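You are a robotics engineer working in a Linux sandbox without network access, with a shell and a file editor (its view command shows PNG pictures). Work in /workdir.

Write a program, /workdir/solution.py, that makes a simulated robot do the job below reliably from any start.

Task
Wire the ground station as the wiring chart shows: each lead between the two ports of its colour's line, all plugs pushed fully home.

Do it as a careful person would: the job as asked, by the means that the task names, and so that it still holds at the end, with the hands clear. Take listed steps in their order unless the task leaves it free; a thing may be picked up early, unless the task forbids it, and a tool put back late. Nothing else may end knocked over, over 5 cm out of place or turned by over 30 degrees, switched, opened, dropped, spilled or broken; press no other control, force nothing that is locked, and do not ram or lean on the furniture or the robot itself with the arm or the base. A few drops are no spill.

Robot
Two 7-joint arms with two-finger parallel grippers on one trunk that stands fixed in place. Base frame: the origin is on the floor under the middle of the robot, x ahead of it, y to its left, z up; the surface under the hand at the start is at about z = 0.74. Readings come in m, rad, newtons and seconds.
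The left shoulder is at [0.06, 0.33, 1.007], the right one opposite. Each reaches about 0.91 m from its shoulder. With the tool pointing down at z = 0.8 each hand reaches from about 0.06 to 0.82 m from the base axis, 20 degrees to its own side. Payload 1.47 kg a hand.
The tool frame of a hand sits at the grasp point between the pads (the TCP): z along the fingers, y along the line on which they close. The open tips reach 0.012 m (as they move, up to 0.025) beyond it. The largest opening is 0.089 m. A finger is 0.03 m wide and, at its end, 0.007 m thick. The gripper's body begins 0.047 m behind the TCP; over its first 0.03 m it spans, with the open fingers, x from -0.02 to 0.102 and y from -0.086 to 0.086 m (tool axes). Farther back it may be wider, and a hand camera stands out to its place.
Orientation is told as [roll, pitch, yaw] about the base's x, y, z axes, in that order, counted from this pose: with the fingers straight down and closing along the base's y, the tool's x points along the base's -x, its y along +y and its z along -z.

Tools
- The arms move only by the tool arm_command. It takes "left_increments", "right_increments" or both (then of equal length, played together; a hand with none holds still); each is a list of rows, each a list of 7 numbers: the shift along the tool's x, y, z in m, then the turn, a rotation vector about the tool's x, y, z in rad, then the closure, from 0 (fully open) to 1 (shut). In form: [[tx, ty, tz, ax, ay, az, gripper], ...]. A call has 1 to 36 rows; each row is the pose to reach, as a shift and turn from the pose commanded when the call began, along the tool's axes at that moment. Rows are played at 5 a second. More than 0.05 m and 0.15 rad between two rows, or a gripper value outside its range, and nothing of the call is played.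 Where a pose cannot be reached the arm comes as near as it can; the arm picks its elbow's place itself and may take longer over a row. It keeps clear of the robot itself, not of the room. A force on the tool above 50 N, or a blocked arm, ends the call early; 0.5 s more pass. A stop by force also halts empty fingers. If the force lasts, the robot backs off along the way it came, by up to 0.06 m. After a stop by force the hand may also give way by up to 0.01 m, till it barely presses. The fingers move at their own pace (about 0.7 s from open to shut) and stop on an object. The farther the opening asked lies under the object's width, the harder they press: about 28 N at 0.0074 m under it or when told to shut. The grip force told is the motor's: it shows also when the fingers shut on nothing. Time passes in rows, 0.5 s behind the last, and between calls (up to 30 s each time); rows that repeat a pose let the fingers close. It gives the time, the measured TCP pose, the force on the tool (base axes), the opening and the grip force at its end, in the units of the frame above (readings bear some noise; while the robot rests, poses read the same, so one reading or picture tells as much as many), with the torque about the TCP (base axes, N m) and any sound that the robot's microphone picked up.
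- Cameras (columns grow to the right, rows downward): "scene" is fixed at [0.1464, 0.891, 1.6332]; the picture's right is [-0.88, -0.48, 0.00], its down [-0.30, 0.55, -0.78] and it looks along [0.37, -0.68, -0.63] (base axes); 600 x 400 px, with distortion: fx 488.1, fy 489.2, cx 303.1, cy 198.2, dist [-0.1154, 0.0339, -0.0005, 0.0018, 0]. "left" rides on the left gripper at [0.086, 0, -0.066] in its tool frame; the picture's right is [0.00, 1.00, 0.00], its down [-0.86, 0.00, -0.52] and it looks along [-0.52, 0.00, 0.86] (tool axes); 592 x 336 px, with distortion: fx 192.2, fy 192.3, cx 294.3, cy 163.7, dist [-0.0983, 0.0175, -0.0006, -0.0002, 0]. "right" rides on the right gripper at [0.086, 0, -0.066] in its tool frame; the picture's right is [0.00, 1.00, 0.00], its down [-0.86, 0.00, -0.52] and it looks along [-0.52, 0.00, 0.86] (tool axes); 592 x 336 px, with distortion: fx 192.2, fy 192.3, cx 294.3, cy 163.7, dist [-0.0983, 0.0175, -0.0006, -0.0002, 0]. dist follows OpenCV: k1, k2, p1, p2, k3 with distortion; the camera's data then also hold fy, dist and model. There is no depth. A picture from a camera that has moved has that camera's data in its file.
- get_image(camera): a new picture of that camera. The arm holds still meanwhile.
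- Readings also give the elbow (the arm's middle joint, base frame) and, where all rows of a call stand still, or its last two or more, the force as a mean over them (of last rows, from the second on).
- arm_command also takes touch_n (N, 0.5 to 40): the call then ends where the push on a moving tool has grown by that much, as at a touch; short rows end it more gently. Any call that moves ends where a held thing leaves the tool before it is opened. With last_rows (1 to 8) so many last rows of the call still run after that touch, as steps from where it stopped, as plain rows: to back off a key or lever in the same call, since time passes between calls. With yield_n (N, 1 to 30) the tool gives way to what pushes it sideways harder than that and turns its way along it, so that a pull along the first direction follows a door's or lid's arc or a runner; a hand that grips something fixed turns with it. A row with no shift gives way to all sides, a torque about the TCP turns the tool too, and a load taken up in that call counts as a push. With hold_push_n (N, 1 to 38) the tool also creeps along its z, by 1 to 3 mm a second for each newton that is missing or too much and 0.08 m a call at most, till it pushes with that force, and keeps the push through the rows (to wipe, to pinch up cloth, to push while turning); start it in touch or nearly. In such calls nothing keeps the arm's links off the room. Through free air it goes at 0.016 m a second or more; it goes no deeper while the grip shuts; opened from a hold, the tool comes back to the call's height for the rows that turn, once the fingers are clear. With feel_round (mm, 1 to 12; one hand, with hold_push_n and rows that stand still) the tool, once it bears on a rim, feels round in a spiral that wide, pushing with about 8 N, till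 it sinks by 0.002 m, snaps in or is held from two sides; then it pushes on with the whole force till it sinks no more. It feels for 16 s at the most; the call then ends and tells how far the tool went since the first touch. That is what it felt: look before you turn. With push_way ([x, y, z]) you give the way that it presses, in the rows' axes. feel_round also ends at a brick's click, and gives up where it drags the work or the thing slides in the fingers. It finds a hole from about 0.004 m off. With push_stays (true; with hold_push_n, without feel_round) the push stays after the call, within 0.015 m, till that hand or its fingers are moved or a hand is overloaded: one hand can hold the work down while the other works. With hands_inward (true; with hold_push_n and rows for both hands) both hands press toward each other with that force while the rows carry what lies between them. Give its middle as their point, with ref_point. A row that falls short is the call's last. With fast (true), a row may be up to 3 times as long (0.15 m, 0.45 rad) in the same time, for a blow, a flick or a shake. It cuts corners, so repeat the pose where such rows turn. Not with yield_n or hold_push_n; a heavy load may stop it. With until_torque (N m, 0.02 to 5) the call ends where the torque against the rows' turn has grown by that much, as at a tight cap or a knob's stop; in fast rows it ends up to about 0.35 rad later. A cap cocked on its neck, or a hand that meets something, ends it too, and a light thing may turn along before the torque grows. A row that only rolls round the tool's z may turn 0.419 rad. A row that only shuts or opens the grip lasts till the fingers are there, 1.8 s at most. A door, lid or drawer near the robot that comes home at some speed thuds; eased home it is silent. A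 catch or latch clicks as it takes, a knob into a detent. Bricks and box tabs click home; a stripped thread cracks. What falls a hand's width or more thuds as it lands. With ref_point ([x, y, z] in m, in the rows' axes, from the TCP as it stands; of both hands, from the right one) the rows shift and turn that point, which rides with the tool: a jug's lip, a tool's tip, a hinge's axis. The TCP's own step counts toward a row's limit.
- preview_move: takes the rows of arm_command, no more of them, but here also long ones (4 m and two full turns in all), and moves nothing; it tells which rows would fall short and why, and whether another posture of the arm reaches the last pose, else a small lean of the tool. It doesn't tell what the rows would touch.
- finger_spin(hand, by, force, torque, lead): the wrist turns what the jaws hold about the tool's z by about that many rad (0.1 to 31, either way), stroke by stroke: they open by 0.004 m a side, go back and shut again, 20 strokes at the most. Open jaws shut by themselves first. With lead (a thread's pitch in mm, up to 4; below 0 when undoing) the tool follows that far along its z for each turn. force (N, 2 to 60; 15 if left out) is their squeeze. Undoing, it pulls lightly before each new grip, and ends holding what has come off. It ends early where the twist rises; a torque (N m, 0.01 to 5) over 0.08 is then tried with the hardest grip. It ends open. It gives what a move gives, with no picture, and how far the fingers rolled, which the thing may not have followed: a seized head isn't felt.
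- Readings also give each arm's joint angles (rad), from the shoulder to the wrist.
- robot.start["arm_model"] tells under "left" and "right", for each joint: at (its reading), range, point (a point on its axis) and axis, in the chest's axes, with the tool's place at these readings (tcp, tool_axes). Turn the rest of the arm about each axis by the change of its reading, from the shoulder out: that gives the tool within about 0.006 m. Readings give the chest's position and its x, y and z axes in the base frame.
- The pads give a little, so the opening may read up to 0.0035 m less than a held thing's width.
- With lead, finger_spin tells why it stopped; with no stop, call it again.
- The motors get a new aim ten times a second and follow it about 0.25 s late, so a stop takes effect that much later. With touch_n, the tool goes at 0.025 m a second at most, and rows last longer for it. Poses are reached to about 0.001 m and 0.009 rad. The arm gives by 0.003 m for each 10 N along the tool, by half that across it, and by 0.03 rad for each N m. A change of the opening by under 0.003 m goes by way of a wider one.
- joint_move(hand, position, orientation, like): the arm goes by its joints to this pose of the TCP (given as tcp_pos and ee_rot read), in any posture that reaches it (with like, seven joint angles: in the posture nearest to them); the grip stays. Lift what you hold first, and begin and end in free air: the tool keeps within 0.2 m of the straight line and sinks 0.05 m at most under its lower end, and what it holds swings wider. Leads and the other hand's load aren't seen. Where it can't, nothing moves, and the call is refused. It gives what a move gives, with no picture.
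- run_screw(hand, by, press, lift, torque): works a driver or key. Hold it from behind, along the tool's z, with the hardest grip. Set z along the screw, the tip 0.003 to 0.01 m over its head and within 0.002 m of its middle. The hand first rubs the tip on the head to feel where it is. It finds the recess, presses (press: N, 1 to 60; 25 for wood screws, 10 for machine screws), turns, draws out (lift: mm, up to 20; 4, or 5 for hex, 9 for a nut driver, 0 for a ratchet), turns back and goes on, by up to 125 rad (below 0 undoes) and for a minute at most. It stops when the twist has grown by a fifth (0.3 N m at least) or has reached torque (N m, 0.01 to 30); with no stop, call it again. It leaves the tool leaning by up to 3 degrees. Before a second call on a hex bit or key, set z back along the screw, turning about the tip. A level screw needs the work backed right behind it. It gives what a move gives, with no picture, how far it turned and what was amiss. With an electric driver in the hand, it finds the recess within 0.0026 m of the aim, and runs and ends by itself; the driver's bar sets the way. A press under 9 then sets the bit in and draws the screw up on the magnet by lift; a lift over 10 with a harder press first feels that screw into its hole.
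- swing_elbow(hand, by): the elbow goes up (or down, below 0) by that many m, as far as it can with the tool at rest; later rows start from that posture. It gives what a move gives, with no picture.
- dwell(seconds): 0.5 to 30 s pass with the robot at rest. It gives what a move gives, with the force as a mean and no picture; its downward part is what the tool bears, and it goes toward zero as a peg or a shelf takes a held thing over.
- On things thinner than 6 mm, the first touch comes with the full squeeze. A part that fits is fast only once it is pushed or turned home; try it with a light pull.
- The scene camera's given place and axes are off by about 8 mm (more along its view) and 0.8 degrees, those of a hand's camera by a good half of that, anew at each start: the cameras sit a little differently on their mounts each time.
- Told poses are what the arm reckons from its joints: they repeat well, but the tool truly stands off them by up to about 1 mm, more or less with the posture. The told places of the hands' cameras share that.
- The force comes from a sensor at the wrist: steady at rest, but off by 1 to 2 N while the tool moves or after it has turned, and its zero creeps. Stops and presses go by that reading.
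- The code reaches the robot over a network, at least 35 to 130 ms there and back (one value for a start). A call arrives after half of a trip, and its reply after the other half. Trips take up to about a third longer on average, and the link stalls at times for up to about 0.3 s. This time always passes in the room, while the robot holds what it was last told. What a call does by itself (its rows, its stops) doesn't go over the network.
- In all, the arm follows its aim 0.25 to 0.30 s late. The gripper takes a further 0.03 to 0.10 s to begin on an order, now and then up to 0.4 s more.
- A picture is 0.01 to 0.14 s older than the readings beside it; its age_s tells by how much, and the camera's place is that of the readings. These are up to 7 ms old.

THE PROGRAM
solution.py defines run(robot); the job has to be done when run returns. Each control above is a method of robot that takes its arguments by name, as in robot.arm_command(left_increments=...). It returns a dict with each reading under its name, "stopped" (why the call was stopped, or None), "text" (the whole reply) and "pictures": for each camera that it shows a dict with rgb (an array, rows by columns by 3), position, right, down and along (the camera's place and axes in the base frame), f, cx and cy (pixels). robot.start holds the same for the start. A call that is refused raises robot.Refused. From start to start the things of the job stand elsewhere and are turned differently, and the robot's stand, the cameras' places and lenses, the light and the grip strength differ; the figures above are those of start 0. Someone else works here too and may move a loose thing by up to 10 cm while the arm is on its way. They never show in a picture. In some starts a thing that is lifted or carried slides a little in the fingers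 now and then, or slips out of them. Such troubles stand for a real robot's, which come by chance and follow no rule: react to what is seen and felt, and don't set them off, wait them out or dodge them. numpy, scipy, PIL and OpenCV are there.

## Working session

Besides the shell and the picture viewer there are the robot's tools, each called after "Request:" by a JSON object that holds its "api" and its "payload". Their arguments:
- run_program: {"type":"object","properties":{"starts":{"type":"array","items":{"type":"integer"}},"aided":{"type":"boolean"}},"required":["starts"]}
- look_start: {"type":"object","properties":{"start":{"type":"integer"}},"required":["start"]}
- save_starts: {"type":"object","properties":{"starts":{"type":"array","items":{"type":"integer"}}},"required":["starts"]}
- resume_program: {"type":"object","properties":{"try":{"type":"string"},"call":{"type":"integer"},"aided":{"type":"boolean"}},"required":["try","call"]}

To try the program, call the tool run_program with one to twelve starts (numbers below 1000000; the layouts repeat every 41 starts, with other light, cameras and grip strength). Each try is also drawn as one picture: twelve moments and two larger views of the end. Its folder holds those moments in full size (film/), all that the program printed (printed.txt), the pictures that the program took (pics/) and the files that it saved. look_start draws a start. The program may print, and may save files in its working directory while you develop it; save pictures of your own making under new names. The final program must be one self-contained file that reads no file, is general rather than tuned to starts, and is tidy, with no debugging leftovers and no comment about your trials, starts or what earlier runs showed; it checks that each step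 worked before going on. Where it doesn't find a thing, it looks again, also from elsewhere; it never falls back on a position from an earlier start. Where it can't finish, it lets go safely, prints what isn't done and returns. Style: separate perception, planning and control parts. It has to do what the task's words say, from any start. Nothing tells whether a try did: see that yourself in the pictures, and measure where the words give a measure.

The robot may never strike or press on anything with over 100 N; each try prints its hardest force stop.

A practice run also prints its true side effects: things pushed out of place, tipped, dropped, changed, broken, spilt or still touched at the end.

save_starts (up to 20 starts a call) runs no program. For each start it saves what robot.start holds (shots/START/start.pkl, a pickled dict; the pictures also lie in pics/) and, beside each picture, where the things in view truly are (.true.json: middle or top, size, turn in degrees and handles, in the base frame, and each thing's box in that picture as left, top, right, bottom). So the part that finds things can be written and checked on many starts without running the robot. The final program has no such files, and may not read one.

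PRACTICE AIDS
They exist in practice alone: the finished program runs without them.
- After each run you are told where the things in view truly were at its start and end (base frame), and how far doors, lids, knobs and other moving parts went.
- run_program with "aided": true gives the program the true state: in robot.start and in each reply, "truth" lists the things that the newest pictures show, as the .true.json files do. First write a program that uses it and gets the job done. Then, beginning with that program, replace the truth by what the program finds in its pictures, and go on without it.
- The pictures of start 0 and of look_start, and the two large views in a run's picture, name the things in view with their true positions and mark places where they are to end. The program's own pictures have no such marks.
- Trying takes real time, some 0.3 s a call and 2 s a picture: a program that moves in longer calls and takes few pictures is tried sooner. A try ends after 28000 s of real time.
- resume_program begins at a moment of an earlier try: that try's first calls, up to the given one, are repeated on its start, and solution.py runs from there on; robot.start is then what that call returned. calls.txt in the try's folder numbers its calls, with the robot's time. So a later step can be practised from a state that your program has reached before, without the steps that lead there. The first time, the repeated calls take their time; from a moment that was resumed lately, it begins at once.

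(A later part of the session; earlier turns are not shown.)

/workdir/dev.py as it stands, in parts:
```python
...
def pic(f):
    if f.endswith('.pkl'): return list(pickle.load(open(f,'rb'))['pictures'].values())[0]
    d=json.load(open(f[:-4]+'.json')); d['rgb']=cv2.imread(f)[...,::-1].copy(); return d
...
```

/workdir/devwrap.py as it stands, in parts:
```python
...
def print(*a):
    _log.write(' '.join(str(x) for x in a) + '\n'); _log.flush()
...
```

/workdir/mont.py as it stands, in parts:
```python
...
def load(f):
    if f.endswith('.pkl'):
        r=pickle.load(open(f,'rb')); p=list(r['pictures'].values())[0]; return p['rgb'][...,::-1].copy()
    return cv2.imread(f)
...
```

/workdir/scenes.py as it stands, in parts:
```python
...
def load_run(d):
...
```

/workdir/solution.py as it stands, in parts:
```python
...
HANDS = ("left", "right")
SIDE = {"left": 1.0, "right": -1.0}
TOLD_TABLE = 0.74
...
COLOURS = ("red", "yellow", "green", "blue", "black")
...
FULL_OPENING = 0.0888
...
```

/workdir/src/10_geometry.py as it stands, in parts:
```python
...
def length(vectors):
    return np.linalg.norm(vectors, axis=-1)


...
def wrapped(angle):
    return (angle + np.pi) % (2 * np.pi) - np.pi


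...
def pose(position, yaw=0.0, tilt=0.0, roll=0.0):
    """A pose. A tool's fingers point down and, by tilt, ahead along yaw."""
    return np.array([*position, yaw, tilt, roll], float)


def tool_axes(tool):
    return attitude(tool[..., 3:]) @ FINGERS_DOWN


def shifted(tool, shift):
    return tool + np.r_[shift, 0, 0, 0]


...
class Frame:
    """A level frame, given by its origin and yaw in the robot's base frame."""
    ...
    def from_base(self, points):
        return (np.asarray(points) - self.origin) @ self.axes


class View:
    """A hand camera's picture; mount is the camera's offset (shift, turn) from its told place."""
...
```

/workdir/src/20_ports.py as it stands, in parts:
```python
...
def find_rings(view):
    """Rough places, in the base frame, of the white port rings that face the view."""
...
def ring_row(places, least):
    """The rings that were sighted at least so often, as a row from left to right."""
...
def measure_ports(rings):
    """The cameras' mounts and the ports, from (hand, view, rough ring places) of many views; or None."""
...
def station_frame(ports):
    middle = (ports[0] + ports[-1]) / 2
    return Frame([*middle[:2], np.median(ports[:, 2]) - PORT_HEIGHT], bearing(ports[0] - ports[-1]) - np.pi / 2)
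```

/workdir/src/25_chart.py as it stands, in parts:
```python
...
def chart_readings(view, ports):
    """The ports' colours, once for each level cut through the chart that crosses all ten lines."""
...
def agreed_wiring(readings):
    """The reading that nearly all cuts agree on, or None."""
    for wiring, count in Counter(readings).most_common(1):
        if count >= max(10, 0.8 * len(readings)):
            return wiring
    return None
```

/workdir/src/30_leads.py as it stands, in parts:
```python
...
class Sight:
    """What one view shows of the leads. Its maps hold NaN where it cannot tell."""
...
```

```bash
cd /workdir && cat src/50_arms.py build.sh devwrap.py dev.py mont.py scenes.py t6.py
```

```text
# ============================================================================ control: arms


class Blocked(Exception):
    """A hand did not get where it was sent."""


class Arms:
    """Moves the hands along paths of poses and keeps track of the poses commanded."""

    def __init__(self, robot):
        self.robot = robot
        self.readings = robot.start
        self.aim = {hand: pose([0, 0, 0]) for hand in HANDS}
        self.aim = {hand: self.measured(hand) for hand in HANDS}
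        self.closure = {hand: 0.0 for hand in HANDS}
        self.mounts = {hand: np.zeros(6) for hand in HANDS}
        self.heard = ""

    def measured(self, hand):
        roll, pitch, yaw = self.readings[hand + "_ee_rot"]
        yaw = self.aim[hand][3] + wrapped(yaw - self.aim[hand][3])
        return pose(self.readings[hand + "_tcp_pos"], yaw, -pitch, roll)

    def width(self, hand):
        return self.readings[hand + "_width"]

    def force(self, hand):
        return np.array(self.readings.get(hand + "_mean force", self.readings[hand + "_force"]))

    def look(self, hand):
        return View(self.robot.get_image(camera=hand)["pictures"][hand], self.mounts[hand])

    def _rows(self, hand, poses):
        start, axes = self.aim[hand], tool_axes(self.aim[hand])
        return [[*map(float, (goal[:3] - start[:3]) @ axes), *map(float, turn_vector(axes.T @ tool_axes(goal))),
                 float(self.closure[hand])] for goal in poses]

    def _steps(self, hand, path, stride, swing=0.12):
        steps, last = [], self.aim[hand]
        for goal in path:
            count = max(np.linalg.norm(goal[:3] - last[:3]) / stride, np.linalg.norm(goal[3:] - last[3:]) / swing)
            steps += list(np.linspace(last, goal, max(int(np.ceil(count)), 1) + 1)[1:])
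            last = goal
        return steps

    def can_reach(self, hand, path):
        try:
            reply = self.robot.preview_move(
                **{hand + "_increments": self._rows(hand, self._steps(hand, path, 1.0, 0.8))})
        except self.robot.Refused:
            return False
        return "fall short" not in reply["text"]

    def play(self, paths, stride=0.045, rest=0, **options):
        """Plays the hands' paths together; returns why the robot stopped early, or None."""
        steps = {hand: self._steps(hand, path, stride) for hand, path in paths.items()}
        length = max(map(len, steps.values())) + rest
        steps = {hand: poses + poses[-1:] * (length - len(poses)) for hand, poses in steps.items()}
        self.heard = ""
        for first in range(0, length, 24):
            chunk = {hand: poses[first:first + 24] for hand, poses in steps.items()}
            self.readings = self.robot.arm_command(
                **{hand + "_increments": self._rows(hand, poses) for hand, poses in chunk.items()}, **options)
            self.heard += str(self.readings.get("heard", ""))
            stopped = self.readings["stopped"]
            for hand, poses in chunk.items():
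                stopped = self._follow(hand, poses) or stopped
            if stopped:
                return stopped
        return None

    def _follow(self, hand, poses):
        """Works out the pose commanded after a call that was to play poses."""
        start = self.aim[hand]
        self.aim[hand] = poses[-1]
        reached = self.measured(hand)
        if self.readings["stopped"]:
            line = np.concatenate([np.linspace(a, b, 50) for a, b in zip([start] + poses, poses)])
            self.aim[hand] = line[np.linalg.norm((line - reached) * [1, 1, 1, 0.05, 0.05, 0.05], axis=1).argmin()]
        error = reached - self.aim[hand]
        give = 0.004 + 0.0008 * np.linalg.norm(self.force(hand))
        if np.linalg.norm(error[:3]) > give or np.linalg.norm(error[3:]) > 0.04:
            self.aim[hand] = reached
            return f"the {hand} hand fell short"
        if "now the measured one" in self.readings["text"]:
            self.aim[hand] = reached
        return None

    def move(self, paths, **options):
        stopped = self.play(paths, **options)
        if stopped:
            raise Blocked(stopped)

    def feel(self, hand, goal, newtons, stride):
        """Goes toward goal until the hand meets that force; tells whether it did."""
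        return bool(self.play({hand: [goal]}, stride=stride, touch_n=newtons))

    def set_opening(self, hand, opening):
        """Takes effect with the hand's next move."""
        self.closure[hand] = float(np.clip(1 - opening / FULL_OPENING, 0, 1))

    def grip(self, hand, opening):
        self.set_opening(hand, opening)
        self.play({hand: [self.aim[hand]]}, rest=1)
#!/bin/bash
# usage: build.sh [extra files]
cd /workdir
python3 - "$@" <<'PY'
import sys,glob,re
parts=[open(f).read().rstrip('\n') for f in sorted(glob.glob('src/*.py'))]
s='\n\n\n'.join(parts)+'\n'
if len(sys.argv)==1: s=re.sub(r'(?m)^.*#DEV\n','',s)
for f in sys.argv[1:]: s+=open(f).read()
open('solution.py','w').write(s); compile(s,'solution.py','exec')
PY


import time as _time, pickle as _pickle, json as _json, traceback as _tb
_log = open('log.txt', 'w')
_truth = open('truth.jsonl', 'w')
np.set_printoptions(precision=4, suppress=True, linewidth=200)
def print(*a):
    _log.write(' '.join(str(x) for x in a) + '\n'); _log.flush()
class _Spy:
    def __init__(s, robot):
        s._r = robot; s.start = robot.start; s.Refused = robot.Refused; s.n = 0; s.truth = robot.start.get('truth'); s.t0 = _time.time()
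    def __getattr__(s, name):
        f = getattr(s._r, name)
        def call(**kw):
            s.n += 1
            r = f(**kw)
            if r.get('truth'): s.truth = r['truth']
            rec = {k: v for k, v in r.items() if k not in ('pictures', 'text')}
            _truth.write(_json.dumps({'n': s.n, 'call': name, 'kw': {k: v for k, v in kw.items() if 'incre' not in k}, **rec}, default=str) + '\n'); _truth.flush()
            if name == 'get_image':
                p = dict(r['pictures'][kw['camera']]); rgb = p.pop('rgb')
                print(f'  #{s.n} image {kw["camera"]} {p["position"]}')
            elif name == 'preview_move':
                print(f'  #{s.n} preview {list(kw)[0][:5]} {r["text"][:200]}')
            else:
                hs = [h for h in HANDS if h + '_increments' in kw or kw.get('hand') == h]
                print(f'  #{s.n} {name[:3]} t={r["time"]} real={_time.time()-s.t0:.0f}', *[f'{h[0]} {r[h+"_tcp_pos"]} {r[h+"_ee_rot"]} F{r[h+"_force"]} w{r[h+"_width"]} e{r[h+"_elbow"][2]:.2f}'.replace(', ', ',') for h in hs], {k: v for k, v in kw.items() if 'incre' not in k} or '', r.get('heard') or '', (r['stopped'] or '')[:110], ' '.join(l[:150] for l in r['text'].split('\n') if 'short' in l))
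            return r
        return call
_run = run
def run(robot):
    global SPY
    SPY = _Spy(robot)
    try:
        _run(SPY)
    except Exception:
        print(_tb.format_exc()); raise
import numpy as np, cv2, pickle, glob, json, os, itertools, time
from dataclasses import dataclass
from scipy.spatial.transform import Rotation
from scipy.optimize import least_squares
from scipy import ndimage
from mont import mont
np.set_printoptions(precision=4,suppress=True,linewidth=170)
for _f in sorted(glob.glob('/workdir/src/*.py')): exec(compile(open(_f).read(),_f,'exec'))
def pic(f):
    if f.endswith('.pkl'): return list(pickle.load(open(f,'rb'))['pictures'].values())[0]
    d=json.load(open(f[:-4]+'.json')); d['rgb']=cv2.imread(f)[...,::-1].copy(); return d
def bgr(a): return np.ascontiguousarray(np.clip(a,0,255).astype(np.uint8)[...,::-1])
import sys,cv2,numpy as np,pickle
def load(f):
    if f.endswith('.pkl'):
        r=pickle.load(open(f,'rb')); p=list(r['pictures'].values())[0]; return p['rgb'][...,::-1].copy()
    return cv2.imread(f)
def mont(ims,cols,s=1.,out='v/a.png'):
    ims=[cv2.resize(i,None,fx=s,fy=s,interpolation=cv2.INTER_CUBIC if s>=1 else cv2.INTER_AREA) for i in ims]
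    h=max(i.shape[0] for i in ims); w=max(i.shape[1] for i in ims)
    rows=(len(ims)+cols-1)//cols
    o=np.zeros((rows*h,cols*w,3),np.uint8)
    for k,i in enumerate(ims):
        if i.ndim==2: i=cv2.cvtColor(i,cv2.COLOR_GRAY2BGR)
        o[k//cols*h:k//cols*h+i.shape[0],k%cols*w:k%cols*w+i.shape[1]]=i
    cv2.imwrite(out,o)
if __name__=='__main__':
    mont([load(f) for f in sys.argv[3:]],int(sys.argv[1]),float(sys.argv[2]))
from dev import *
import sys
def logval(d,key):
    for l in open(d+'/log.txt'):
        if l.startswith(key+' '): return eval(l[len(key)+1:])
def load_run(d):
    F=sorted(glob.glob(d+'/pics/*.png'),key=lambda f:int(os.path.basename(f).split('_')[0]))
    F=[f for f in F if not os.path.basename(f).startswith('000_')]
    out=[];last=None
    for l in map(json.loads,open(d+'/truth.jsonl')):
        if 'left_tcp_pos' in l: last=l
        if l['call']=='get_image' and len(out)<len(F):
            h=l['kw']['camera']; r=dict(n=l['n'],hand=h,file=F[len(out)],truth=l.get('truth'))
            if h!='scene':
                ro,pi,ya=last[h+'_ee_rot']; r.update(tool=pose(last[h+'_tcp_pos'],ya,-pi,ro),width=last[h+'_width'])
            out.append(r)
    return out
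class Run:
    def __init__(s,d):
        d=s.d=d if '/' in d else 'runs/'+d; s.R=load_run(d); s.N={r['n']:r for r in s.R}
        P=logval(d,'ports')
        if P is None: s.frame=Frame(); s.M={h:np.zeros(6) for h in HANDS}
        else:
            s.frame=station_frame(np.array(P)); s.ports=s.frame.from_base(P); s.M={k:np.array(v) for k,v in logval(d,'mounts').items()}
    def view(s,r):
        t=r['tool'].copy(); t[:3]=s.frame.from_base(t[:3]); t[3]-=s.frame.yaw
        return View(pic(r['file']),t,s.frame,s.M[r['hand']])
    def truth(s,rs):
        out=[]
        for r in rs:
            for t in r['truth'] or []:
                if 'plug' in t['name'] and 'yaw' in t:
                    c=t['name'].split()[0]; a=[wrapped(np.radians(t['yaw']+90)),np.radians(t.get('tilt',0)-90),0]
                    p=pose(s.frame.from_base(t['centre'])-attitude(a)[:,0]*PIN_LENGTH[c]/2,*a)
                    if all(length(p[:3]-q[:3])>0.003 for _,q in out): out.append((c,p))
        return out
PAL=dict(zip(COLOURS,[(0,0,255),(0,220,255),(0,200,0),(255,60,0),(0,0,0)]))
class Top:
    def __init__(s,res=0.001,x=(0.02,-0.42),y=(0.4,-0.4),views=()):
        s.res,s.x,s.y=res,x[0],y[0]
        Y,X=np.meshgrid(np.arange(y[0],y[1],-res),np.arange(x[0],x[1],-res)); P=np.stack([X,Y,0*X+0.004],-1); acc=np.full(P.shape,190e-9);W=np.full(X.shape,1e-9)
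        for v in views:
            px=v.project(P); w=(v.inside(px)&(px[...,1]<176+np.maximum(abs(px[...,0]-294)-50,0)*0.7))/(length(P-v.position)/0.4)**30
            acc=acc+sample(v.rgb,px)*w[...,None]; W=W+w
        s.im=bgr(acc/W[...,None])
    def px(s,p): return (int(round((s.y-p[1])/s.res)),int(round((s.x-p[0])/s.res)))
    def beads(s,B,c):
        for b in B:
            cv2.circle(s.im,s.px(b),max(int(b[3]/s.res),1),PAL[c],-1 if b[2]<0.010 else 1)
    def line(s,P,col,w=1): cv2.polylines(s.im,[np.array([s.px(p) for p in P])],False,col,w,cv2.LINE_AA)
    def plug(s,p,col=(255,255,255)):
        s.line(p[:3]+np.array([(-15,6,0),(15,6,0),(15,0,0),(27,0,0),(15,0,0),(15,-6,0),(-15,-6,0),(-15,6,0)])/1000@attitude(p[3:]).T,col)
    def text(s,t,p=None,col=(255,255,255)): cv2.putText(s.im,str(t),(2,14) if p is None else s.px(p),0,0.45,col,1,cv2.LINE_AA)
def perr(c,p,T):
    q=[q for k,q in T if k==c]
    if not q: return None
    q=min(q,key=lambda q:length(q[:3]-p[:3])); return np.r_[(p[:3]-q[:3])@attitude([q[3],0,0])*1000,np.degrees(wrapped(p[3:5]-q[3:5])),np.degrees(q[4])]
from scenes import *
import dev
np.set_printoptions(precision=1)
dev.print=lambda *a:None
ims=[]
for s in (10,14,16):
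    r=Run(f'010_start{s}'); t=time.time(); S=[Sight(r.view(x)) for x in r.R[12:20]]; T=r.truth(r.R[12:20]); t1=time.time()
    a=Top(views=[x.view for x in S]); b=Top()
    for c in COLOURS:
        B=find_beads(S,c); b.beads(B,c); P=find_plugs(S,c,B)
        for p in P: b.plug(p.pose)
        print(s,c,len(B),*[f'{p.likeness:.2f} {perr(c,p.pose,T)}' for p in P])
    print(t1-t,time.time()-t1); ims+=[a.im,b.im]
mont(ims,2)
```

```bash
cd /workdir && cat exp1.py exp2.py exp4.py && tail -5 runs/011_start0/log.txt | cut -c1-400 && head -c 2500 runs/010_start10/truth.jsonl
```

```text
def survey(arms):
    arms.move({h: [pose([0.40, SIDE[h] * 0.19, 0.98], 0, 0.45)] for h in HANDS}, rest=2)
    rings = [(h, v, find_rings(v)) for h in HANDS for v in [arms.look(h)]]
    row = ring_row([p for _, _, ps in rings for p in ps]); print('rough', row.T)
    face, mid = np.median(row[:, 0]), (row[0, 1] + row[-1, 1]) / 2
    for back, y, z, yaw, tilt, roll in ((0.10, 0.15, 0.86, 0, 0.55, 0), (0.12, 0.22, 0.86, -0.45, 0.3, 0), (0.10, 0.2, 0.85, 0, 0.5, 0.25), (0.12, 0.19, 0.86, 0.45, 0.35, 0), (0.10, 0.2, 0.85, 0, 0.5, -0.25)):
        arms.move({h: [pose([face - back, mid + SIDE[h] * y, z], SIDE[h] * yaw, tilt, SIDE[h] * roll)] for h in HANDS}, rest=2)
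        rings += [(h, v, find_rings(v)) for h in HANDS for v in [arms.look(h)]]
    arms.mounts, ports = measure_ports(rings); print('mounts', {h: list(map(float, m.round(5))) for h, m in arms.mounts.items()}); print('ports', ports.round(5).tolist())
    return Station(ports)

def true_plugs():
    out = []
    for t in SPY.truth:
        if 'plug' in t['name']:
            c = t['name'].split()[0]; yaw = wrapped(np.radians(t['yaw'] + 90))
            out.append((c, np.array(t['centre']) + heading(yaw) * (0.015 - PIN_LENGTH[c] / 2), yaw, t['tilt']))
    return out

def overview(arms, st):
    P = []
    for back in (0.26, 0.14):
        for h in HANDS: arms.set_opening(h, 1)
        arms.play({h: [pose(st.to_base([-back, SIDE[h] * 0.17, 0.19]), 0, 0)] for h in HANDS}, rest=1)
        for h in HANDS: arms.look(h); P += true_plugs()
    Q = []
    for p in P:
        if all(np.linalg.norm(p[1] - q[1]) > 0.003 for q in Q): Q.append(p)
    return Q

def run(robot):
    arms = Arms(robot); st = survey(arms)
    arms.play({h: [pose(st.to_base([-0.06, SIDE[h] * 0.16, 0.30]), -SIDE[h] * 0.15, 0.95)] for h in HANDS}, rest=1)
    for h in HANDS: arms.look(h)
    wiring = 'blue yellow red red blue black yellow green green black'.split()
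    for n in (9, 5, 1, 6, 0, 4, 8, 7, 2, 3):
        c = wiring[n]; tilt = 0.42 if n >= 7 else 0.28
        for attempt in range(3):
            P = [p for p in overview(arms, st) if p[0] == c and not (p[1][2] > 0.77 and st.to_local(p[1])[0] > -0.01)]
            robot.get_image(camera='scene')
            if not P: break
            c, front, yaw, tl = max(P, key=lambda p: p[1][1] * (1 if n == wiring.index(c) else -1))
            print('PLUG', n, c, st.to_local(front), np.degrees(yaw), tl)
            g = pose_carrying([-0.015, 0, FINGER_REACH], front - 0.004 * heading(yaw), yaw, tilt)
            g[2] = front[2] - 0.006 + FINGER_REACH * np.cos(tilt) + 0.015 * np.sin(tilt) + 0.001
            H = (front - g[:3]) @ tool_axes(g)
            def cost(h, p): return np.linalg.norm(p[:3] - 0.247 * tool_axes(p)[:, 2] - [0.06, SIDE[h] * 0.33, 1.007]) + (SIDE[h] * p[3] < -0.9)
            home = pose_carrying(H, st.ports[n], 0, tilt)
            h = min(HANDS, key=lambda h: max(cost(h, g), cost(h, home))); relay = max(cost(h, g), cost(h, home)) > 0.69
            if relay: h = min(HANDS, key=lambda h: cost(h, g))
            o = HANDS[h == 'left']; print('HAND', h, relay, cost(h, g), cost(h, home))
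            arms.play({o: [pose([0.33, SIDE[o] * 0.52, 1.05], 0, 0)]})
            for s in (1, -1):
                v = pose(g[:3] + s * 0.06 * heading(yaw + np.pi / 2) + 0.07 * UP, yaw, 0.1); v[0] = min(v[0], st.origin[0] - 0.11)
                arms.play({h: [v]}, rest=1); arms.look(h)
            arms.set_opening(h, 0.026)
            arms.play({h: [shifted(g, 0.045 * UP)]}, rest=1); arms.look(h)
            arms.play({h: [shifted(g, 0.007 * UP)]}, stride=0.02)
            arms.feel(h, shifted(g, -0.005 * UP), 3, 0.002)
            arms.play({h: [shifted(arms.aim[h], 0.001 * UP)]}); arms.grip(h, 0)
            m = arms.measured(h); H = (front - m[:3]) @ tool_axes(m); H[1] = 0; print('H', H); arms.look(h)
            lift = shifted(arms.aim[h], 0.06 * UP)
            if not 0.0105 < arms.width(h) < 0.0135:
                arms.grip(h, 0.026); arms.play({h: [lift]}); continue
            if relay:
                d = pose(st.to_base([-0.16, np.clip(st.to_local(home[:3])[1], -0.05, 0.05) - st.origin[1] * 0.7, 0]), 0, tilt); d[2] = arms.aim[h][2]
                arms.play({h: [lift, shifted(d, 0.06 * UP), shifted(d, 0.004 * UP)]}, stride=0.025); arms.grip(h, 0.026); arms.play({h: [shifted(d, 0.08 * UP)]}); continue
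            def at(gap): return pose_carrying(H, st.ports[n] - gap * st.ahead, st.yaw, tilt)
            arms.play({h: [lift, shifted(at(0.08), 0.032 * UP), at(0.05)]}, stride=0.025, rest=2)
            v = arms.look(h); r = ring_near(v, st.ports[n], st.left, least=0.6); print('RING', None if r is None else (r - st.ports[n]) * 1000)
            arms.play({h: [at(PIN_LENGTH[c] + 0.003)]}, stride=0.012)
            arms.feel(h, at(-0.002), 6, 0.0012); print('PROBE', (arms.measured(h) - at(0))[:3] * 1000)
            arms.feel(h, at(-0.012), 17, 0.0015); print('SEAT', (arms.measured(h) - at(0))[:3] * 1000, arms.heard); ok = 'snap' in arms.heard
            arms.grip(h, 0.024)
            arms.play({h: [shifted(arms.aim[h], [-0.02, 0, 0.05])]}, stride=0.02, rest=1); arms.look(h)
            arms.play({h: [shifted(arms.aim[h], [-0.06, 0, 0.05])]})
            if ok: break
    overview(arms, st); robot.get_image(camera='scene')

def true_plugs():
    out = []
    for t in SPY.truth:
        if 'plug' in t['name']:
            c = t['name'].split()[0]; yaw = wrapped(np.radians(t['yaw'] + 90))
            out.append((c, np.array(t['centre']) + heading(yaw) * (0.015 - PIN_LENGTH[c] / 2), yaw, t.get('tilt')))
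    return out

def run(robot):
    arms = Arms(robot)
    st = Station(np.array(PORTS))
    first = abs(robot.start['pictures']['left']['f'] - F4) < 1e-3
    def shot(tag, c, hands=()):
        robot.get_image(camera='scene'); print('SHOT', tag, [(st.to_local(t['centre']).round(3).tolist(), t.get('yaw', 0) + 90, t.get('tilt')) for t in SPY.truth if t['name'] == c + ' plug'])
        for h in hands: arms.look(h)
    def L(x, y, z, yaw=0, tilt=0.28): return pose(st.to_base([x, y, z]), yaw, tilt)
    def pick(h, c, sgn, tilt=0.28):
        robot.get_image(camera='scene')
        c, front, yaw, tl = max([p for p in true_plugs() if p[0] == c], key=lambda p: sgn * p[1][1])
        g = pose_carrying([-0.015, 0, FINGER_REACH], front - 0.004 * heading(yaw), yaw, tilt)
        g[2] = 0.74 + FINGER_REACH * np.cos(tilt) + 0.015 * np.sin(tilt) + 0.0015
        arms.set_opening(h, 0.026)
        arms.play({h: [shifted(g, 0.045 * UP)]}, rest=1)
        arms.play({h: [g]}, stride=0.012); arms.grip(h, 0)
        return g
    h = 'left'
    arms.play({'right': [pose([0.40, -0.42, 0.98], 1.3, 1.0)]})
    if False:
        g = pick(h, 'green', -1)
        for z in (0.15, 0.3, 0.38, 0.45):
            arms.play({h: [L(-0.12, 0.2, z, 0, 0.5)]}, stride=0.025, rest=1); shot(z, 'green', ['right'])
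        for k in range(3): shot('wait', 'green')
        arms.look(h)
        arms.play({h: [L(-0.04, 0.25, 0.45, 0, 0.5)]}, stride=0.015, rest=1)
        for k in range(3): shot('moved', 'green')
        for p in ((-0.04, 0.25, 0.40), (-0.07, 0.23, 0.35), (-0.11, 0.19, 0.27), (-0.13, 0.12, 0.17), (-0.10, 0.05, 0.08), (-0.04, 0.03, 0.06)):
            arms.play({h: [L(*p, 0, 0.4)]}, stride=0.02); shot(p, 'green', ['right'])
        arms.play({h: [L(-0.06, 0.03, 0.032, 0, 0.28)]}, stride=0.02); arms.grip(h, 0.026); arms.play({h: [L(-0.14, 0.17, 0.19, 0, 0)]}, rest=1); shot('end', 'green', [h])
    else:
        robot.get_image(camera='scene')
        for c in ('red', 'yellow'):
            h = 'left' if c == 'red' else 'right'
            if c == 'yellow': arms.play({'left': [pose([0.40, 0.45, 0.98], -1.3, 1.0)], 'right': [L(-0.25, -0.13, 0.2, 0, 0)]}); arms.look('right')
            P = [p for p in true_plugs() if p[0] == c]
            T = [t for t in SPY.truth if t['name'] == c + ' lead'][0]; print(T)
            C = np.array(sorted(T['corners'])[:2]).mean(0); d = unit(((P[0][1] + P[1][1]) / 2 - C) * [1, 1, 0]); C = C - 0.012 * d
            g = pose([C[0], C[1], 0.74 + 0.0262], np.arctan2(d[1], d[0]) + SIDE[h] * np.pi / 2, 0)
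            arms.set_opening(h, 0.035)
            arms.play({h: [shifted(g, 0.045 * UP)]}, rest=1); arms.look(h)
            arms.play({h: [shifted(g, 0.007 * UP)]}, stride=0.02)
            arms.feel(h, shifted(g, -0.005 * UP), 3, 0.002)
            arms.play({h: [shifted(arms.aim[h], 0.001 * UP)]}); arms.grip(h, 0); shot('grip', c, [h]); g = arms.aim[h]
            o = HANDS[h == 'left']
            for dx, z in ((0.03, 0.1), (0.1, 0.2), (0.17, 0.25), (0.17, 0.21), (0.13, 0.17), (0.06, 0.09), (0.0, 0.004)):
                arms.play({h: [shifted(g, dx * d + z * UP)]}, stride=0.02, rest=1); shot((dx, z), c, [o])
            arms.grip(h, 0.03); arms.play({h: [shifted(g, 0.05 * UP), L(-0.14, st.to_local(g[:3])[1], 0.19, 0, 0)]}, rest=1); shot('end', c, [h])
    r = robot.swing_elbow(hand='left', by=0.2); print(r['text'])
    r = robot.joint_move(hand='left', position=[0.33, 0.5, 1.05], orientation=[0, 0, 0], like=robot.start['left_joint angles']); print(r['text'])
PORTS=[[0.5848, 0.32944, 0.77424], [0.58477, 0.28556, 0.77424], [0.58468, 0.20982, 0.77424], [0.58455, 0.13606, 0.77422], [0.58447, 0.09221, 0.77431], [0.58451, 0.04826, 0.77425], [0.58443, -0.01971, 0.77434], [0.58441, -0.0636, 0.77431], [0.58439, -0.15915, 0.77427], [0.5844, -0.2069, 0.77423]]
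F4=192.2

def run(robot):
    import pickle, time
    arms = Arms(robot); R = robot._r
    which = {0.43: 0, 0.54: 1, 0.48: 2}[round(robot.start['left_tcp_pos'][0], 2)]
    h = 'left'
    like = [[1.3, -0.6, -0.8, 2.3, -0.4, 1.3, -2.4], [1.2, -1.2, -1.1, 2.3, -0.9, 1.7, -2.3], [-1.3, -0.4, 1.2, 2.3, 0.4, 1.3, 2.9]][which]
    for hand, p, l in (('right', [0.33, -0.52, 1.05], [1.3, -0.6, -0.8, 2.3, -0.4, 1.3, -2.4]), (h, [0.40, 0.35 if which == 2 else 0.22, 1.0], like)):
        arms.readings = robot.joint_move(hand=hand, position=p, orientation=[0, 0, 0], like=l); arms.aim[hand] = pose(p); print(arms.readings[hand + '_joint angles'])
    arms.set_opening(h, 0.026)
    out = {}
    def ask(path):
        try: return R.preview_move(**{h + "_increments": arms._rows(h, arms._steps(h, path, 1.0, 0.8))})['text']
        except R.Refused as e: return 'REFUSED ' + str(e)
    t = time.time()
    for x in (0.36, 0.44, 0.52, 0.61):
        for y in np.arange(-0.3, 0.46, 0.075):
            for yaw in (-1.6, -1.2, -0.8, -0.4, 0, 0.6, 1.2, 1.8):
                g = pose([x, y, 0.771], yaw, 0.42)
                out['p', x, round(y, 3), yaw] = ask([shifted(g, 0.1 * UP), g])
    for x in (0.15, 0.22, 0.3, 0.38):
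        for y in np.arange(-0.3, 0.46, 0.075):
            for yaw in (1.1, 2.0):
                g = pose([x, y, 0.767], yaw * (-1 if which == 2 else 1), 0)
                out['c', x, round(y, 3), yaw] = ask([shifted(g, 0.1 * UP), g, shifted(g, [0.15, 0, 0.25])])
    print(time.time() - t)
    pickle.dump(out, open('reach.pkl', 'wb'))
  #1 joi t=2.3 real=2 r [0.3311,-0.5192,1.0499] [0.002,0.002,0.003] F[0.2,0.1,0.2] w0.0888 e1.17 {'hand': 'right', 'position': [0.33, -0.52, 1.05], 'orientation': [0, 0, 0], 'like': [1.3, -0.6, -0.8, 2.3, -0.4, 1.3, -2.4]}   
[0.88, -1.124, -0.852, 2.199, -0.77, 1.801, -2.939]
  #2 joi t=3.6 real=3 l [0.3994,0.22,0.9996] [0.0,0.0,0.003] F[0.0,-0.1,0.1] w0.0888 e1.27 {'hand': 'left', 'position': [0.4, 0.22, 1.0], 'orientation': [0, 0, 0], 'like': [1.3, -0.6, -0.8, 2.3, -0.4, 1.3, -2.4]}   
[1.257, -0.597, -0.773, 2.32, -0.421, 1.299, -2.44]
144.65210485458374
{"n": 1, "call": "arm_command", "kw": {}, "stopped": null, "time": 1.9, "left_tcp_pos": [0.3996, 0.1897, 0.9802], "left_ee_rot": [0.005, -0.449, -0.005], "left_force": [0.8, 0.3, -0.4], "left_mean force": [1.06, 0.08, -0.7], "left_ft_torque": [-0.05, 0.08, -0.03], "left_width": 0.0888, "left_gripper_force": 0.0, "left_joint angles": [0.574, -0.653, -0.091, 2.712, -0.407, 0.719, -2.396], "left_elbow": [-0.0519, 0.4079, 1.2721], "right_tcp_pos": [0.3998, -0.1906, 0.9804], "right_ee_rot": [0.0, -0.449, -0.002], "right_force": [0.1, 0.2, -0.1], "right_mean force": [-0.01, 0.18, -0.27], "right_ft_torque": [-0.03, 0.0, -0.01], "right_width": 0.0888, "right_gripper_force": 0.1, "right_joint angles": [1.134, -0.773, -0.572, 2.667, -0.843, 0.935, -2.066], "right_elbow": [0.0129, -0.4991, 1.2467], "left joints allow a turn about the tool's z of": [1.222, -6.283], "right joints allow a turn about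 the tool's z of": [6.283, -1.222], "chest position": [0.0, -0.0001, 1.007], "chest axes": [[1.0, 0.0, 0.0], [0.0, 1.0, 0.0], [0.0, 0.0, 1.0]], "truth": [{"name": "red lead", "centre": [0.357, -0.029, 0.743], "corners": [[0.282, -0.016, 0.742], [0.286, -0.056, 0.742], [0.453, -0.046, 0.746], [0.448, 0.005, 0.746]], "top_z": 0.746}, {"name": "red plug", "centre": [0.476, 0.008, 0.746], "size": [0.012, 0.012, 0.04], "yaw": -85.0, "tilt": 90, "foot_top_z": [0.74, 0.752]}, {"name": "red plug", "centre": [0.48, -0.044, 0.746], "size": [0.012, 0.012, 0.04], "yaw": -85.0, "tilt": 90, "foot_top_z": [0.74, 0.752]}, {"name": "blue lead", "centre": [0.285, -0.137, 0.742], "corners": [[0.212, -0.115, 0.74], [0.35, -0.209, 0.746], [0.378, -0.165, 0.746], [0.234, -0.08, 0.741]], "top_z": 0.746}, {"name": "blue plug", "centre": [0.402, -0.18, 0.746], "size": [0.012, 0.012, 0.04], "yaw": -122.0, "tilt": 90, "foot_top_z": [0.74, 0.752]}, {"name": "blue plug", "centre": [0.374, -0.224, 0.746], "size": [0.012, 0.012, 0.04], "yaw": -122.0, "tilt": 90, "foot_top_z": [0.74, 0.752]}, {"name": "black lead", "centre": [0.339, 0.129, 0.743], "corners": [[0.264, 0.119, 0.742], [0.428, 0.091, 0.746], [0.435, 0.142, 0.746], [0.269, 0.159, 0.742]], "top_z": 0.746}, {"name": "black plug", "centre": [0.463, 0.138, 0.746], "size": [0.012, 0.012, 0.04], "yaw": -98.0, "tilt": 90, "foot_top_z": [0.74, 0.752]}, {"name": "black plug", "centre": [0.456, 0.087, 0.746], "size": [0.012, 0.012, 0.04], "yaw": -98.0, "tilt": 90, "foot_top_z": [0.74, 0.752]}, {"name": "yellow lead", "centre": [0.376, -0.175, 0.747], "cor
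```

View /workdir/start0/pics/000_scene.png

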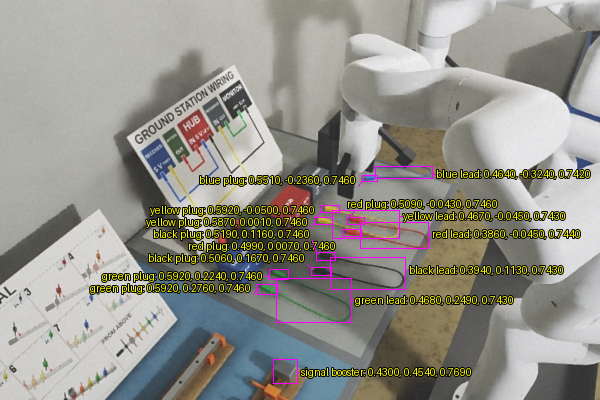

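```bash
cd /workdir && ls shots/0 shots/0/pics && python3 - <<'E'
import json
for t in json.load(open('/workdir/shots/0/pics/000_scene.true.json')): print(t)
E
```

```text
shots/0:
pics
start.pkl

shots/0/pics:
000_left.json
000_left.png
000_left.true.json
000_right.json
000_right.png
000_right.true.json
000_scene.json
000_scene.png
000_scene.true.json
time_s
things
```

```bash
cd /workdir && python3 - <<'E'
import json
for t in json.load(open('/workdir/shots/0/pics/000_scene.true.json'))['things']: print(t)
E
cat t3.py
```

```text
{'name': 'red lead', 'centre': [0.386, -0.045, 0.744], 'corners': [[0.31, -0.042, 0.742], [0.318, -0.081, 0.743], [0.482, -0.047, 0.746], [0.472, 0.0, 0.746]], 'top_z': 0.746, 'box': [360, 222, 428, 248]}
{'name': 'red plug', 'centre': [0.499, 0.007, 0.746], 'size': [0.012, 0.012, 0.04], 'yaw': -76.0, 'tilt': 90, 'foot_top_z': [0.74, 0.752], 'box': [342, 229, 361, 236]}
{'name': 'red plug', 'centre': [0.509, -0.043, 0.746], 'size': [0.012, 0.012, 0.04], 'yaw': -81.0, 'tilt': 90, 'foot_top_z': [0.74, 0.752], 'box': [347, 217, 364, 224]}
{'name': 'blue lead', 'centre': [0.464, -0.324, 0.742], 'corners': [[0.391, -0.347, 0.742], [0.414, -0.381, 0.741], [0.556, -0.294, 0.746], [0.528, -0.251, 0.746]], 'top_z': 0.746, 'box': [375, 166, 432, 178]}
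{'name': 'blue plug', 'centre': [0.551, -0.236, 0.746], 'size': [0.012, 0.012, 0.04], 'yaw': -57.0, 'tilt': 90, 'foot_top_z': [0.74, 0.752], 'box': [362, 175, 377, 181]}
{'name': 'blue plug', 'centre': [0.579, -0.279, 0.746], 'size': [0.012, 0.012, 0.04], 'yaw': -57.0, 'tilt': 90, 'foot_top_z': [0.74, 0.752]}
{'name': 'black lead', 'centre': [0.394, 0.113, 0.743], 'corners': [[0.319, 0.115, 0.742], [0.328, 0.076, 0.742], [0.492, 0.11, 0.746], [0.479, 0.16, 0.746]], 'top_z': 0.746, 'box': [330, 257, 405, 289]}
{'name': 'black plug', 'centre': [0.506, 0.167, 0.746], 'size': [0.012, 0.012, 0.04], 'yaw': -76.0, 'tilt': 90, 'foot_top_z': [0.74, 0.752], 'box': [311, 267, 331, 275]}
{'name': 'black plug', 'centre': [0.519, 0.116, 0.746], 'size': [0.012, 0.012, 0.04], 'yaw': -76.0, 'tilt': 90, 'foot_top_z': [0.74, 0.752], 'box': [316, 252, 335, 260]}
{'name': 'yellow lead', 'centre': [0.467, -0.045, 0.743], 'corners': [[0.393, -0.034, 0.742], [0.397, -0.075, 0.742], [0.563, -0.056, 0.746], [0.557, -0.004, 0.746]], 'top_z': 0.746, 'box': [332, 210, 399, 238]}
{'name': 'yellow plug', 'centre': [0.587, 0.001, 0.746], 'size': [0.012, 0.012, 0.044], 'yaw': -81.0, 'tilt': 90, 'foot_top_z': [0.74, 0.752], 'box': [314, 217, 332, 224]}
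{'name': 'yellow plug', 'centre': [0.592, -0.05, 0.746], 'size': [0.012, 0.012, 0.044], 'yaw': -79.0, 'tilt': 90, 'foot_top_z': [0.74, 0.752], 'box': [321, 205, 339, 212]}
{'name': 'green lead', 'centre': [0.468, 0.249, 0.743], 'corners': [[0.395, 0.27, 0.742], [0.395, 0.229, 0.742], [0.562, 0.224, 0.746], [0.562, 0.276, 0.746]], 'top_z': 0.746, 'box': [276, 278, 351, 322]}
{'name': 'green plug', 'centre': [0.592, 0.276, 0.746], 'size': [0.012, 0.012, 0.044], 'yaw': -90.0, 'tilt': 90, 'foot_top_z': [0.74, 0.752], 'box': [257, 284, 277, 294]}
{'name': 'green plug', 'centre': [0.592, 0.224, 0.746], 'size': [0.012, 0.012, 0.044], 'yaw': -90.0, 'tilt': 90, 'foot_top_z': [0.74, 0.752], 'box': [269, 269, 288, 279]}
{'name': 'signal booster', 'centre': [0.43, 0.454, 0.769], 'size': [0.028, 0.038, 0.033], 'yaw': -90.0, 'tilt': 0, 'foot_top_z': [0.753, 0.786], 'box': [273, 359, 297, 383]}
from dev import *
ims=[]
for s in range(20):
    st=pickle.load(open(f'shots/{s}/start.pkl','rb'))
    for h in ('left','right'):
        v=View(st['pictures'][h]); T=[t for t in json.load(open(f'shots/{s}/pics/000_{h}.true.json'))['things'] if 'plug' in t['name']]
        c0=np.mean([t['centre'] for t in T],0)
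        x,y=np.meshgrid(np.arange(-0.1,0.02,0.004),np.arange(-0.25,0.25,0.004))
        px=v.project(c0+np.stack([x,y,0*x],-1)); sm=v.sample(px)[v.inside(px)]; mat=np.median(sm,0)
        c=cv2.GaussianBlur(v.rgb,(0,0),0.7)/mat
        a=(c[...,0]-(c[...,1]+c[...,2])/2); b=(c[...,1]-c[...,2])*0.866
        ch=np.hypot(a,b); hue=np.degrees(np.arctan2(b,a)); sat=ch/c.max(2)
        o=f'{s:2d}{h[0]} mat{mat.round()} fing{np.median(v.rgb[250:270,160:185].reshape(-1,3),0).mean():.0f} matsat{np.percentile(v.sample(px,sat)[v.inside(px)],70):.2f}'
        seen=set()
        for t in sorted(T,key=lambda t:(t['name'],abs(t['centre'][1]-v.position[1]))):
            if t['name'] in seen or 'box' not in t: continue
            seen.add(t['name']); l,tp,r,bt=t['box']; sl=np.s_[max(tp,0):bt,max(l,0):r]
            if ch[sl].size==0: continue
            key=ch[sl] if 'black' not in t['name'] else -c.mean(2)[sl]
            m=key>=np.percentile(key,85)
            o+=f" {t['name'][:3]} {np.median(hue[sl][m]):4.0f} {np.median(sat[sl][m]):.2f} {np.median(c.max(2)[sl][m]):.2f}"
        if h=='left' or s%2: print(o)
        if s<12 and h=='left': ims.append(bgr(v.rgb[:220]))
mont(ims,3)
```

```bash
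cd /workdir && cat > src/50_arms.py <<'E'
# ============================================================================ control: arms

MAIN_POSTURE = 0.22, [1.3, -0.6, -0.8, 2.3, -0.4, 1.3, -2.4]
TURNED_POSTURE = 0.35, [-1.3, -0.4, 1.2, 2.3, 0.4, 1.3, 2.9]


class Setback(Exception):
    """A step did not work."""


class Arms:
    """Moves the hands along paths of poses and keeps track of the poses commanded."""

    def __init__(self, robot):
        self.robot, self.readings, self.heard = robot, robot.start, ""
        self.closure = {hand: 0.0 for hand in HANDS}
        self.aim = {hand: np.zeros(6) for hand in HANDS}
        self.calibrate(Frame(), {hand: np.zeros(6) for hand in HANDS})

    def calibrate(self, frame, mounts):
        self.frame, self.mounts = frame, mounts
        self.aim = {hand: self.measured(hand) for hand in HANDS}

    def measured(self, hand):
        roll, pitch, yaw = self.readings[hand + "_ee_rot"]
        yaw = self.aim[hand][3] + wrapped(yaw - self.frame.yaw - self.aim[hand][3])
        return pose(self.frame.from_base(self.readings[hand + "_tcp_pos"]), yaw, -pitch, roll)

    def width(self, hand):
        return self.readings[hand + "_width"]

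    def force(self, hand):
        return np.array(self.readings.get(hand + "_mean force", self.readings[hand + "_force"]))

    def look(self, hand):
        picture = self.robot.get_image(camera=hand)["pictures"][hand]
        return View(picture, self.measured(hand), self.frame, self.mounts[hand])

    def _steps(self, hand, path, stride, swing=0.12):
        steps, last = [], self.aim[hand]
        for goal in path:
            count = max(length(goal[:3] - last[:3]) / stride, length(goal[3:] - last[3:]) / swing, 1)
            steps += list(np.linspace(last, goal, int(np.ceil(count)) + 1)[1:])
            last = goal
        return steps

    def _rows(self, steps):
        rows = {}
        for hand, poses in steps.items():
            poses, axes = np.array(poses), tool_axes(self.aim[hand])
            rows[hand + "_increments"] = np.column_stack([
                (poses[:, :3] - self.aim[hand][:3]) @ axes, Rotation.from_matrix(axes.T @ tool_axes(poses)).as_rotvec(),
                np.full(len(poses), self.closure[hand])]).tolist()
        return rows

    def can_reach(self, hand, path):
        try:
            reply = self.robot.preview_move(**self._rows({hand: self._steps(hand, path, 1.0, 0.8)}))
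        except self.robot.Refused:
            return False
        return "fall short" not in reply["text"]

    def play(self, paths, stride=0.045, rest=0, **options):
        """Plays the hands' paths together; returns why they did not get to the end, or None."""
        steps = {hand: self._steps(hand, path, stride) for hand, path in paths.items()}
        count = max(map(len, steps.values())) + rest
        steps = {hand: poses + poses[-1:] * (count - len(poses)) for hand, poses in steps.items()}
        self.heard = ""
        for first in range(0, count, 24):
            part = {hand: poses[first:first + 24] for hand, poses in steps.items()}
            self.readings = self.robot.arm_command(**self._rows(part), **options)
            self.heard += str(self.readings.get("heard", ""))
            behind = [hand for hand, poses in part.items() if not self._followed(hand, poses)]
            if self.readings["stopped"] or behind:
                return self.readings["stopped"] or f"the {behind[0]} hand fell short"
        return None

    def _followed(self, hand, poses):
        """Works out the pose commanded after a call that was to play poses; tells whether the hand is there."""
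        start, self.aim[hand] = self.aim[hand], poses[-1]
        reached = self.measured(hand)
        if self.readings["stopped"]:
            line = np.concatenate([np.linspace(a, b, 50) for a, b in zip([start] + poses, poses)])
            self.aim[hand] = line[length((line - reached) * [1, 1, 1, 0.05, 0.05, 0.05]).argmin()]
        error = reached - self.aim[hand]
        there = length(error[:3]) < 0.004 + 0.0008 * length(self.force(hand)) and length(error[3:]) < 0.04
        if not there or "now the measured one" in self.readings["text"]:
            self.aim[hand] = reached
        return there

    def move(self, hand, path, **options):
        stopped = self.play({hand: path}, **options)
        if stopped:
            raise Setback(stopped)

    def feel(self, hand, goal, newtons, stride):
        """Goes toward goal until the hand meets that force; tells whether it did."""
        return bool(self.play({hand: [goal]}, stride=stride, touch_n=newtons))

    def set_opening(self, hand, opening):
        """Takes effect with the hand's next move."""
        self.closure[hand] = float(np.clip(1 - opening / FULL_OPENING, 0, 1))

    def grip(self, hand, opening):
        self.set_opening(hand, opening)
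        self.play({hand: [self.aim[hand]]}, rest=1)

    def take_posture(self, hand, posture):
        """Brings the arm into one of the postures above, high over the table; tells whether it could."""
        aside, joints = posture
        try:
            self.readings = self.robot.joint_move(hand=hand, position=[0.4, SIDE[hand] * aside, 1.0],
                                                  orientation=[0, 0, 0], like=joints)
        except self.robot.Refused:
            return False
        self.aim[hand] = np.zeros(6)
        self.aim[hand] = self.measured(hand)
        return not self.readings["stopped"]
E
cat > src/60_looking.py <<'E'
# ============================================================================ control: looking


def look_with_both(arms, left_pose, middle):
    """Takes a view with each hand, at poses that mirror each other about the line y = middle."""
    goals = {hand: shifted(left_pose * [1, side, 1, side, 1, side], middle * LEFT) for hand, side in SIDE.items()}
    if arms.play({hand: [goal] for hand, goal in goals.items()}, rest=2):
        for hand, goal in goals.items():
            arms.play({hand: [goal]}, rest=2)
    return [(hand, arms.look(hand)) for hand in HANDS]


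def survey_ports(arms):
    """Finds the ports, calibrates the hand cameras on them and sets the station's frame."""

    def sighted(left_pose, middle):
        return [(hand, view, find_rings(view)) for hand, view in look_with_both(arms, left_pose, middle)]

    for ahead, middle, farther in ((0.40, 0.0, 0.0), (0.44, 0.06, 0.02), (0.37, -0.06, -0.015)):
        rings = sighted(pose([ahead, 0.19, TOLD_TABLE + 0.24], 0, 0.45), middle)
        for back, aside, *angles in ((0.10, 0.15, 0, 0.55, 0), (0.10, 0.2, 0, 0.5, 0.25), (0.12, 0.22, -0.45, 0.3, 0),
                                     (0.10, 0.2, 0, 0.5, -0.25), (0.12, 0.19, 0.45, 0.35, 0)):
            row = ring_row([place for _, _, places in rings for place in places], 1)
            print("rough row", len(row), [len(places) for _, _, places in rings])  #DEV
            if len(row) < 3:
                break
            rings += sighted(pose([np.median(row[:, 0]) - back - farther, aside, TOLD_TABLE + 0.115], *angles),
                             row[[0, -1], 1].mean())
        measured = measure_ports(rings)
        if measured:
            mounts, ports = measured
            print("mounts", {hand: mount.round(5).tolist() for hand, mount in mounts.items()})  #DEV
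            print("ports", ports.round(5).tolist())  #DEV
            arms.calibrate(station_frame(ports), mounts)
            return arms.frame.from_base(ports)
    raise Setback("the row of ports was not found")


def read_chart(arms, ports):
    """For each colour, its left and its right port."""
    readings = []
    for back, aside, height in ((0.06, 0.16, 0.30), (0.03, 0.15, 0.33), (0.09, 0.2, 0.32), (0.04, 0.22, 0.28)):
        for _, view in look_with_both(arms, pose([-back, aside, height], -0.15, 0.95), 0.0):
            readings += chart_readings(view, ports)
        wiring = agreed_wiring(readings)
        print("chart", Counter(readings))  #DEV
        if wiring:
            return {colour: ports[np.array(wiring) == colour] for colour in COLOURS}
    raise Setback("the wiring chart could not be read")


def overview(arms, offset=0.0):
    """Sights of the whole mat; offset moves all viewpoints."""
    for hand in HANDS:
        arms.set_opening(hand, WORK_OPENING)
    return [Sight(view)
            for back, tilt, middle in ((0.11, 0.1, 0.09), (0.28, -0.1, 0.09), (0.28, -0.1, -0.09), (0.11, 0.1, -0.09))
            for _, view in look_with_both(arms, pose([-back, 0.18, 0.18], 0, tilt), middle + offset)]
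E
cat > exp5.py <<'E'


def run(robot):
    arms = Arms(robot)
    for h in HANDS: print(arms.take_posture(h, MAIN_POSTURE))
    ports = survey_ports(arms)
    wiring = read_chart(arms, ports)
    overview(arms)
E
./build.sh exp5.py devwrap.py && cat > t7.py <<'E'
from scenes import *
for d in ['010_start0','010_start1','010_start5','010_start10','007_start2']:
    R=load_run('runs/'+d)[:12]; t=time.time()
    rings=[(r['hand'],v,find_rings(v)) for r in R for v in [View(pic(r['file']),r['tool'],Frame(),np.zeros(6))]]
    t1=time.time(); m=measure_ports(rings)
    print(d,[len(p) for _,_,p in rings],t1-t,time.time()-t1)
    if m: f=station_frame(m[1]); print(f.origin,f.yaw,f.from_base(m[1])[:,1])
E
python3 t7.py
```

```text
bundle error 0.08073393580251365
010_start0 [7, 7, 6, 5, 3, 3, 5, 5, 6, 6, 4, 4] 1.4852383136749268 2.902369976043701
[0.6348 0.0113 0.7401] -0.0023053431796768997 [ 0.2691  0.2248  0.1485  0.0742  0.0303 -0.0138 -0.0818 -0.1258 -0.2214 -0.2691]
bundle error 0.08610688951716838
010_start1 [3, 4, 6, 5, 3, 3, 5, 3, 6, 5, 4, 4] 1.5103037357330322 3.2528438568115234
[0.584  0.0612 0.7399] 0.0015916574696079877 [ 0.2685  0.2247  0.149   0.075   0.0311 -0.0128 -0.0809 -0.1249 -0.2206 -0.2685]
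bundle error 0.07751161556689645
010_start5 [4, 3, 6, 4, 5, 2, 6, 4, 6, 4] 1.2922067642211914 2.3517463207244873
[0.5341 0.1115 0.7391] 0.0018877546400324352 [ 0.2691  0.2252  0.1493  0.0753  0.0313 -0.0126 -0.0807 -0.1248 -0.221  -0.2691]
bundle error 0.05886968060033837
010_start10 [6, 6, 6, 5, 3, 3, 5, 4, 6, 6, 3, 4] 1.1257085800170898 2.6852266788482666
[0.5844 0.0121 0.7401] 0.0019662438683738515 [ 0.2687  0.2248  0.1489  0.0749  0.0309 -0.013  -0.0811 -0.125  -0.2208 -0.2687]
bundle error 0.0503195411113353
007_start2 [6, 5, 6, 5, 3, 3, 5, 3, 6, 5, 3, 4] 1.2906782627105713 3.117213249206543
[0.5345 0.0114 0.7404] -0.0001696709137413155 [ 0.269   0.2251  0.149   0.0749  0.0308 -0.0131 -0.0811 -0.1251 -0.2211 -0.269 ]
```

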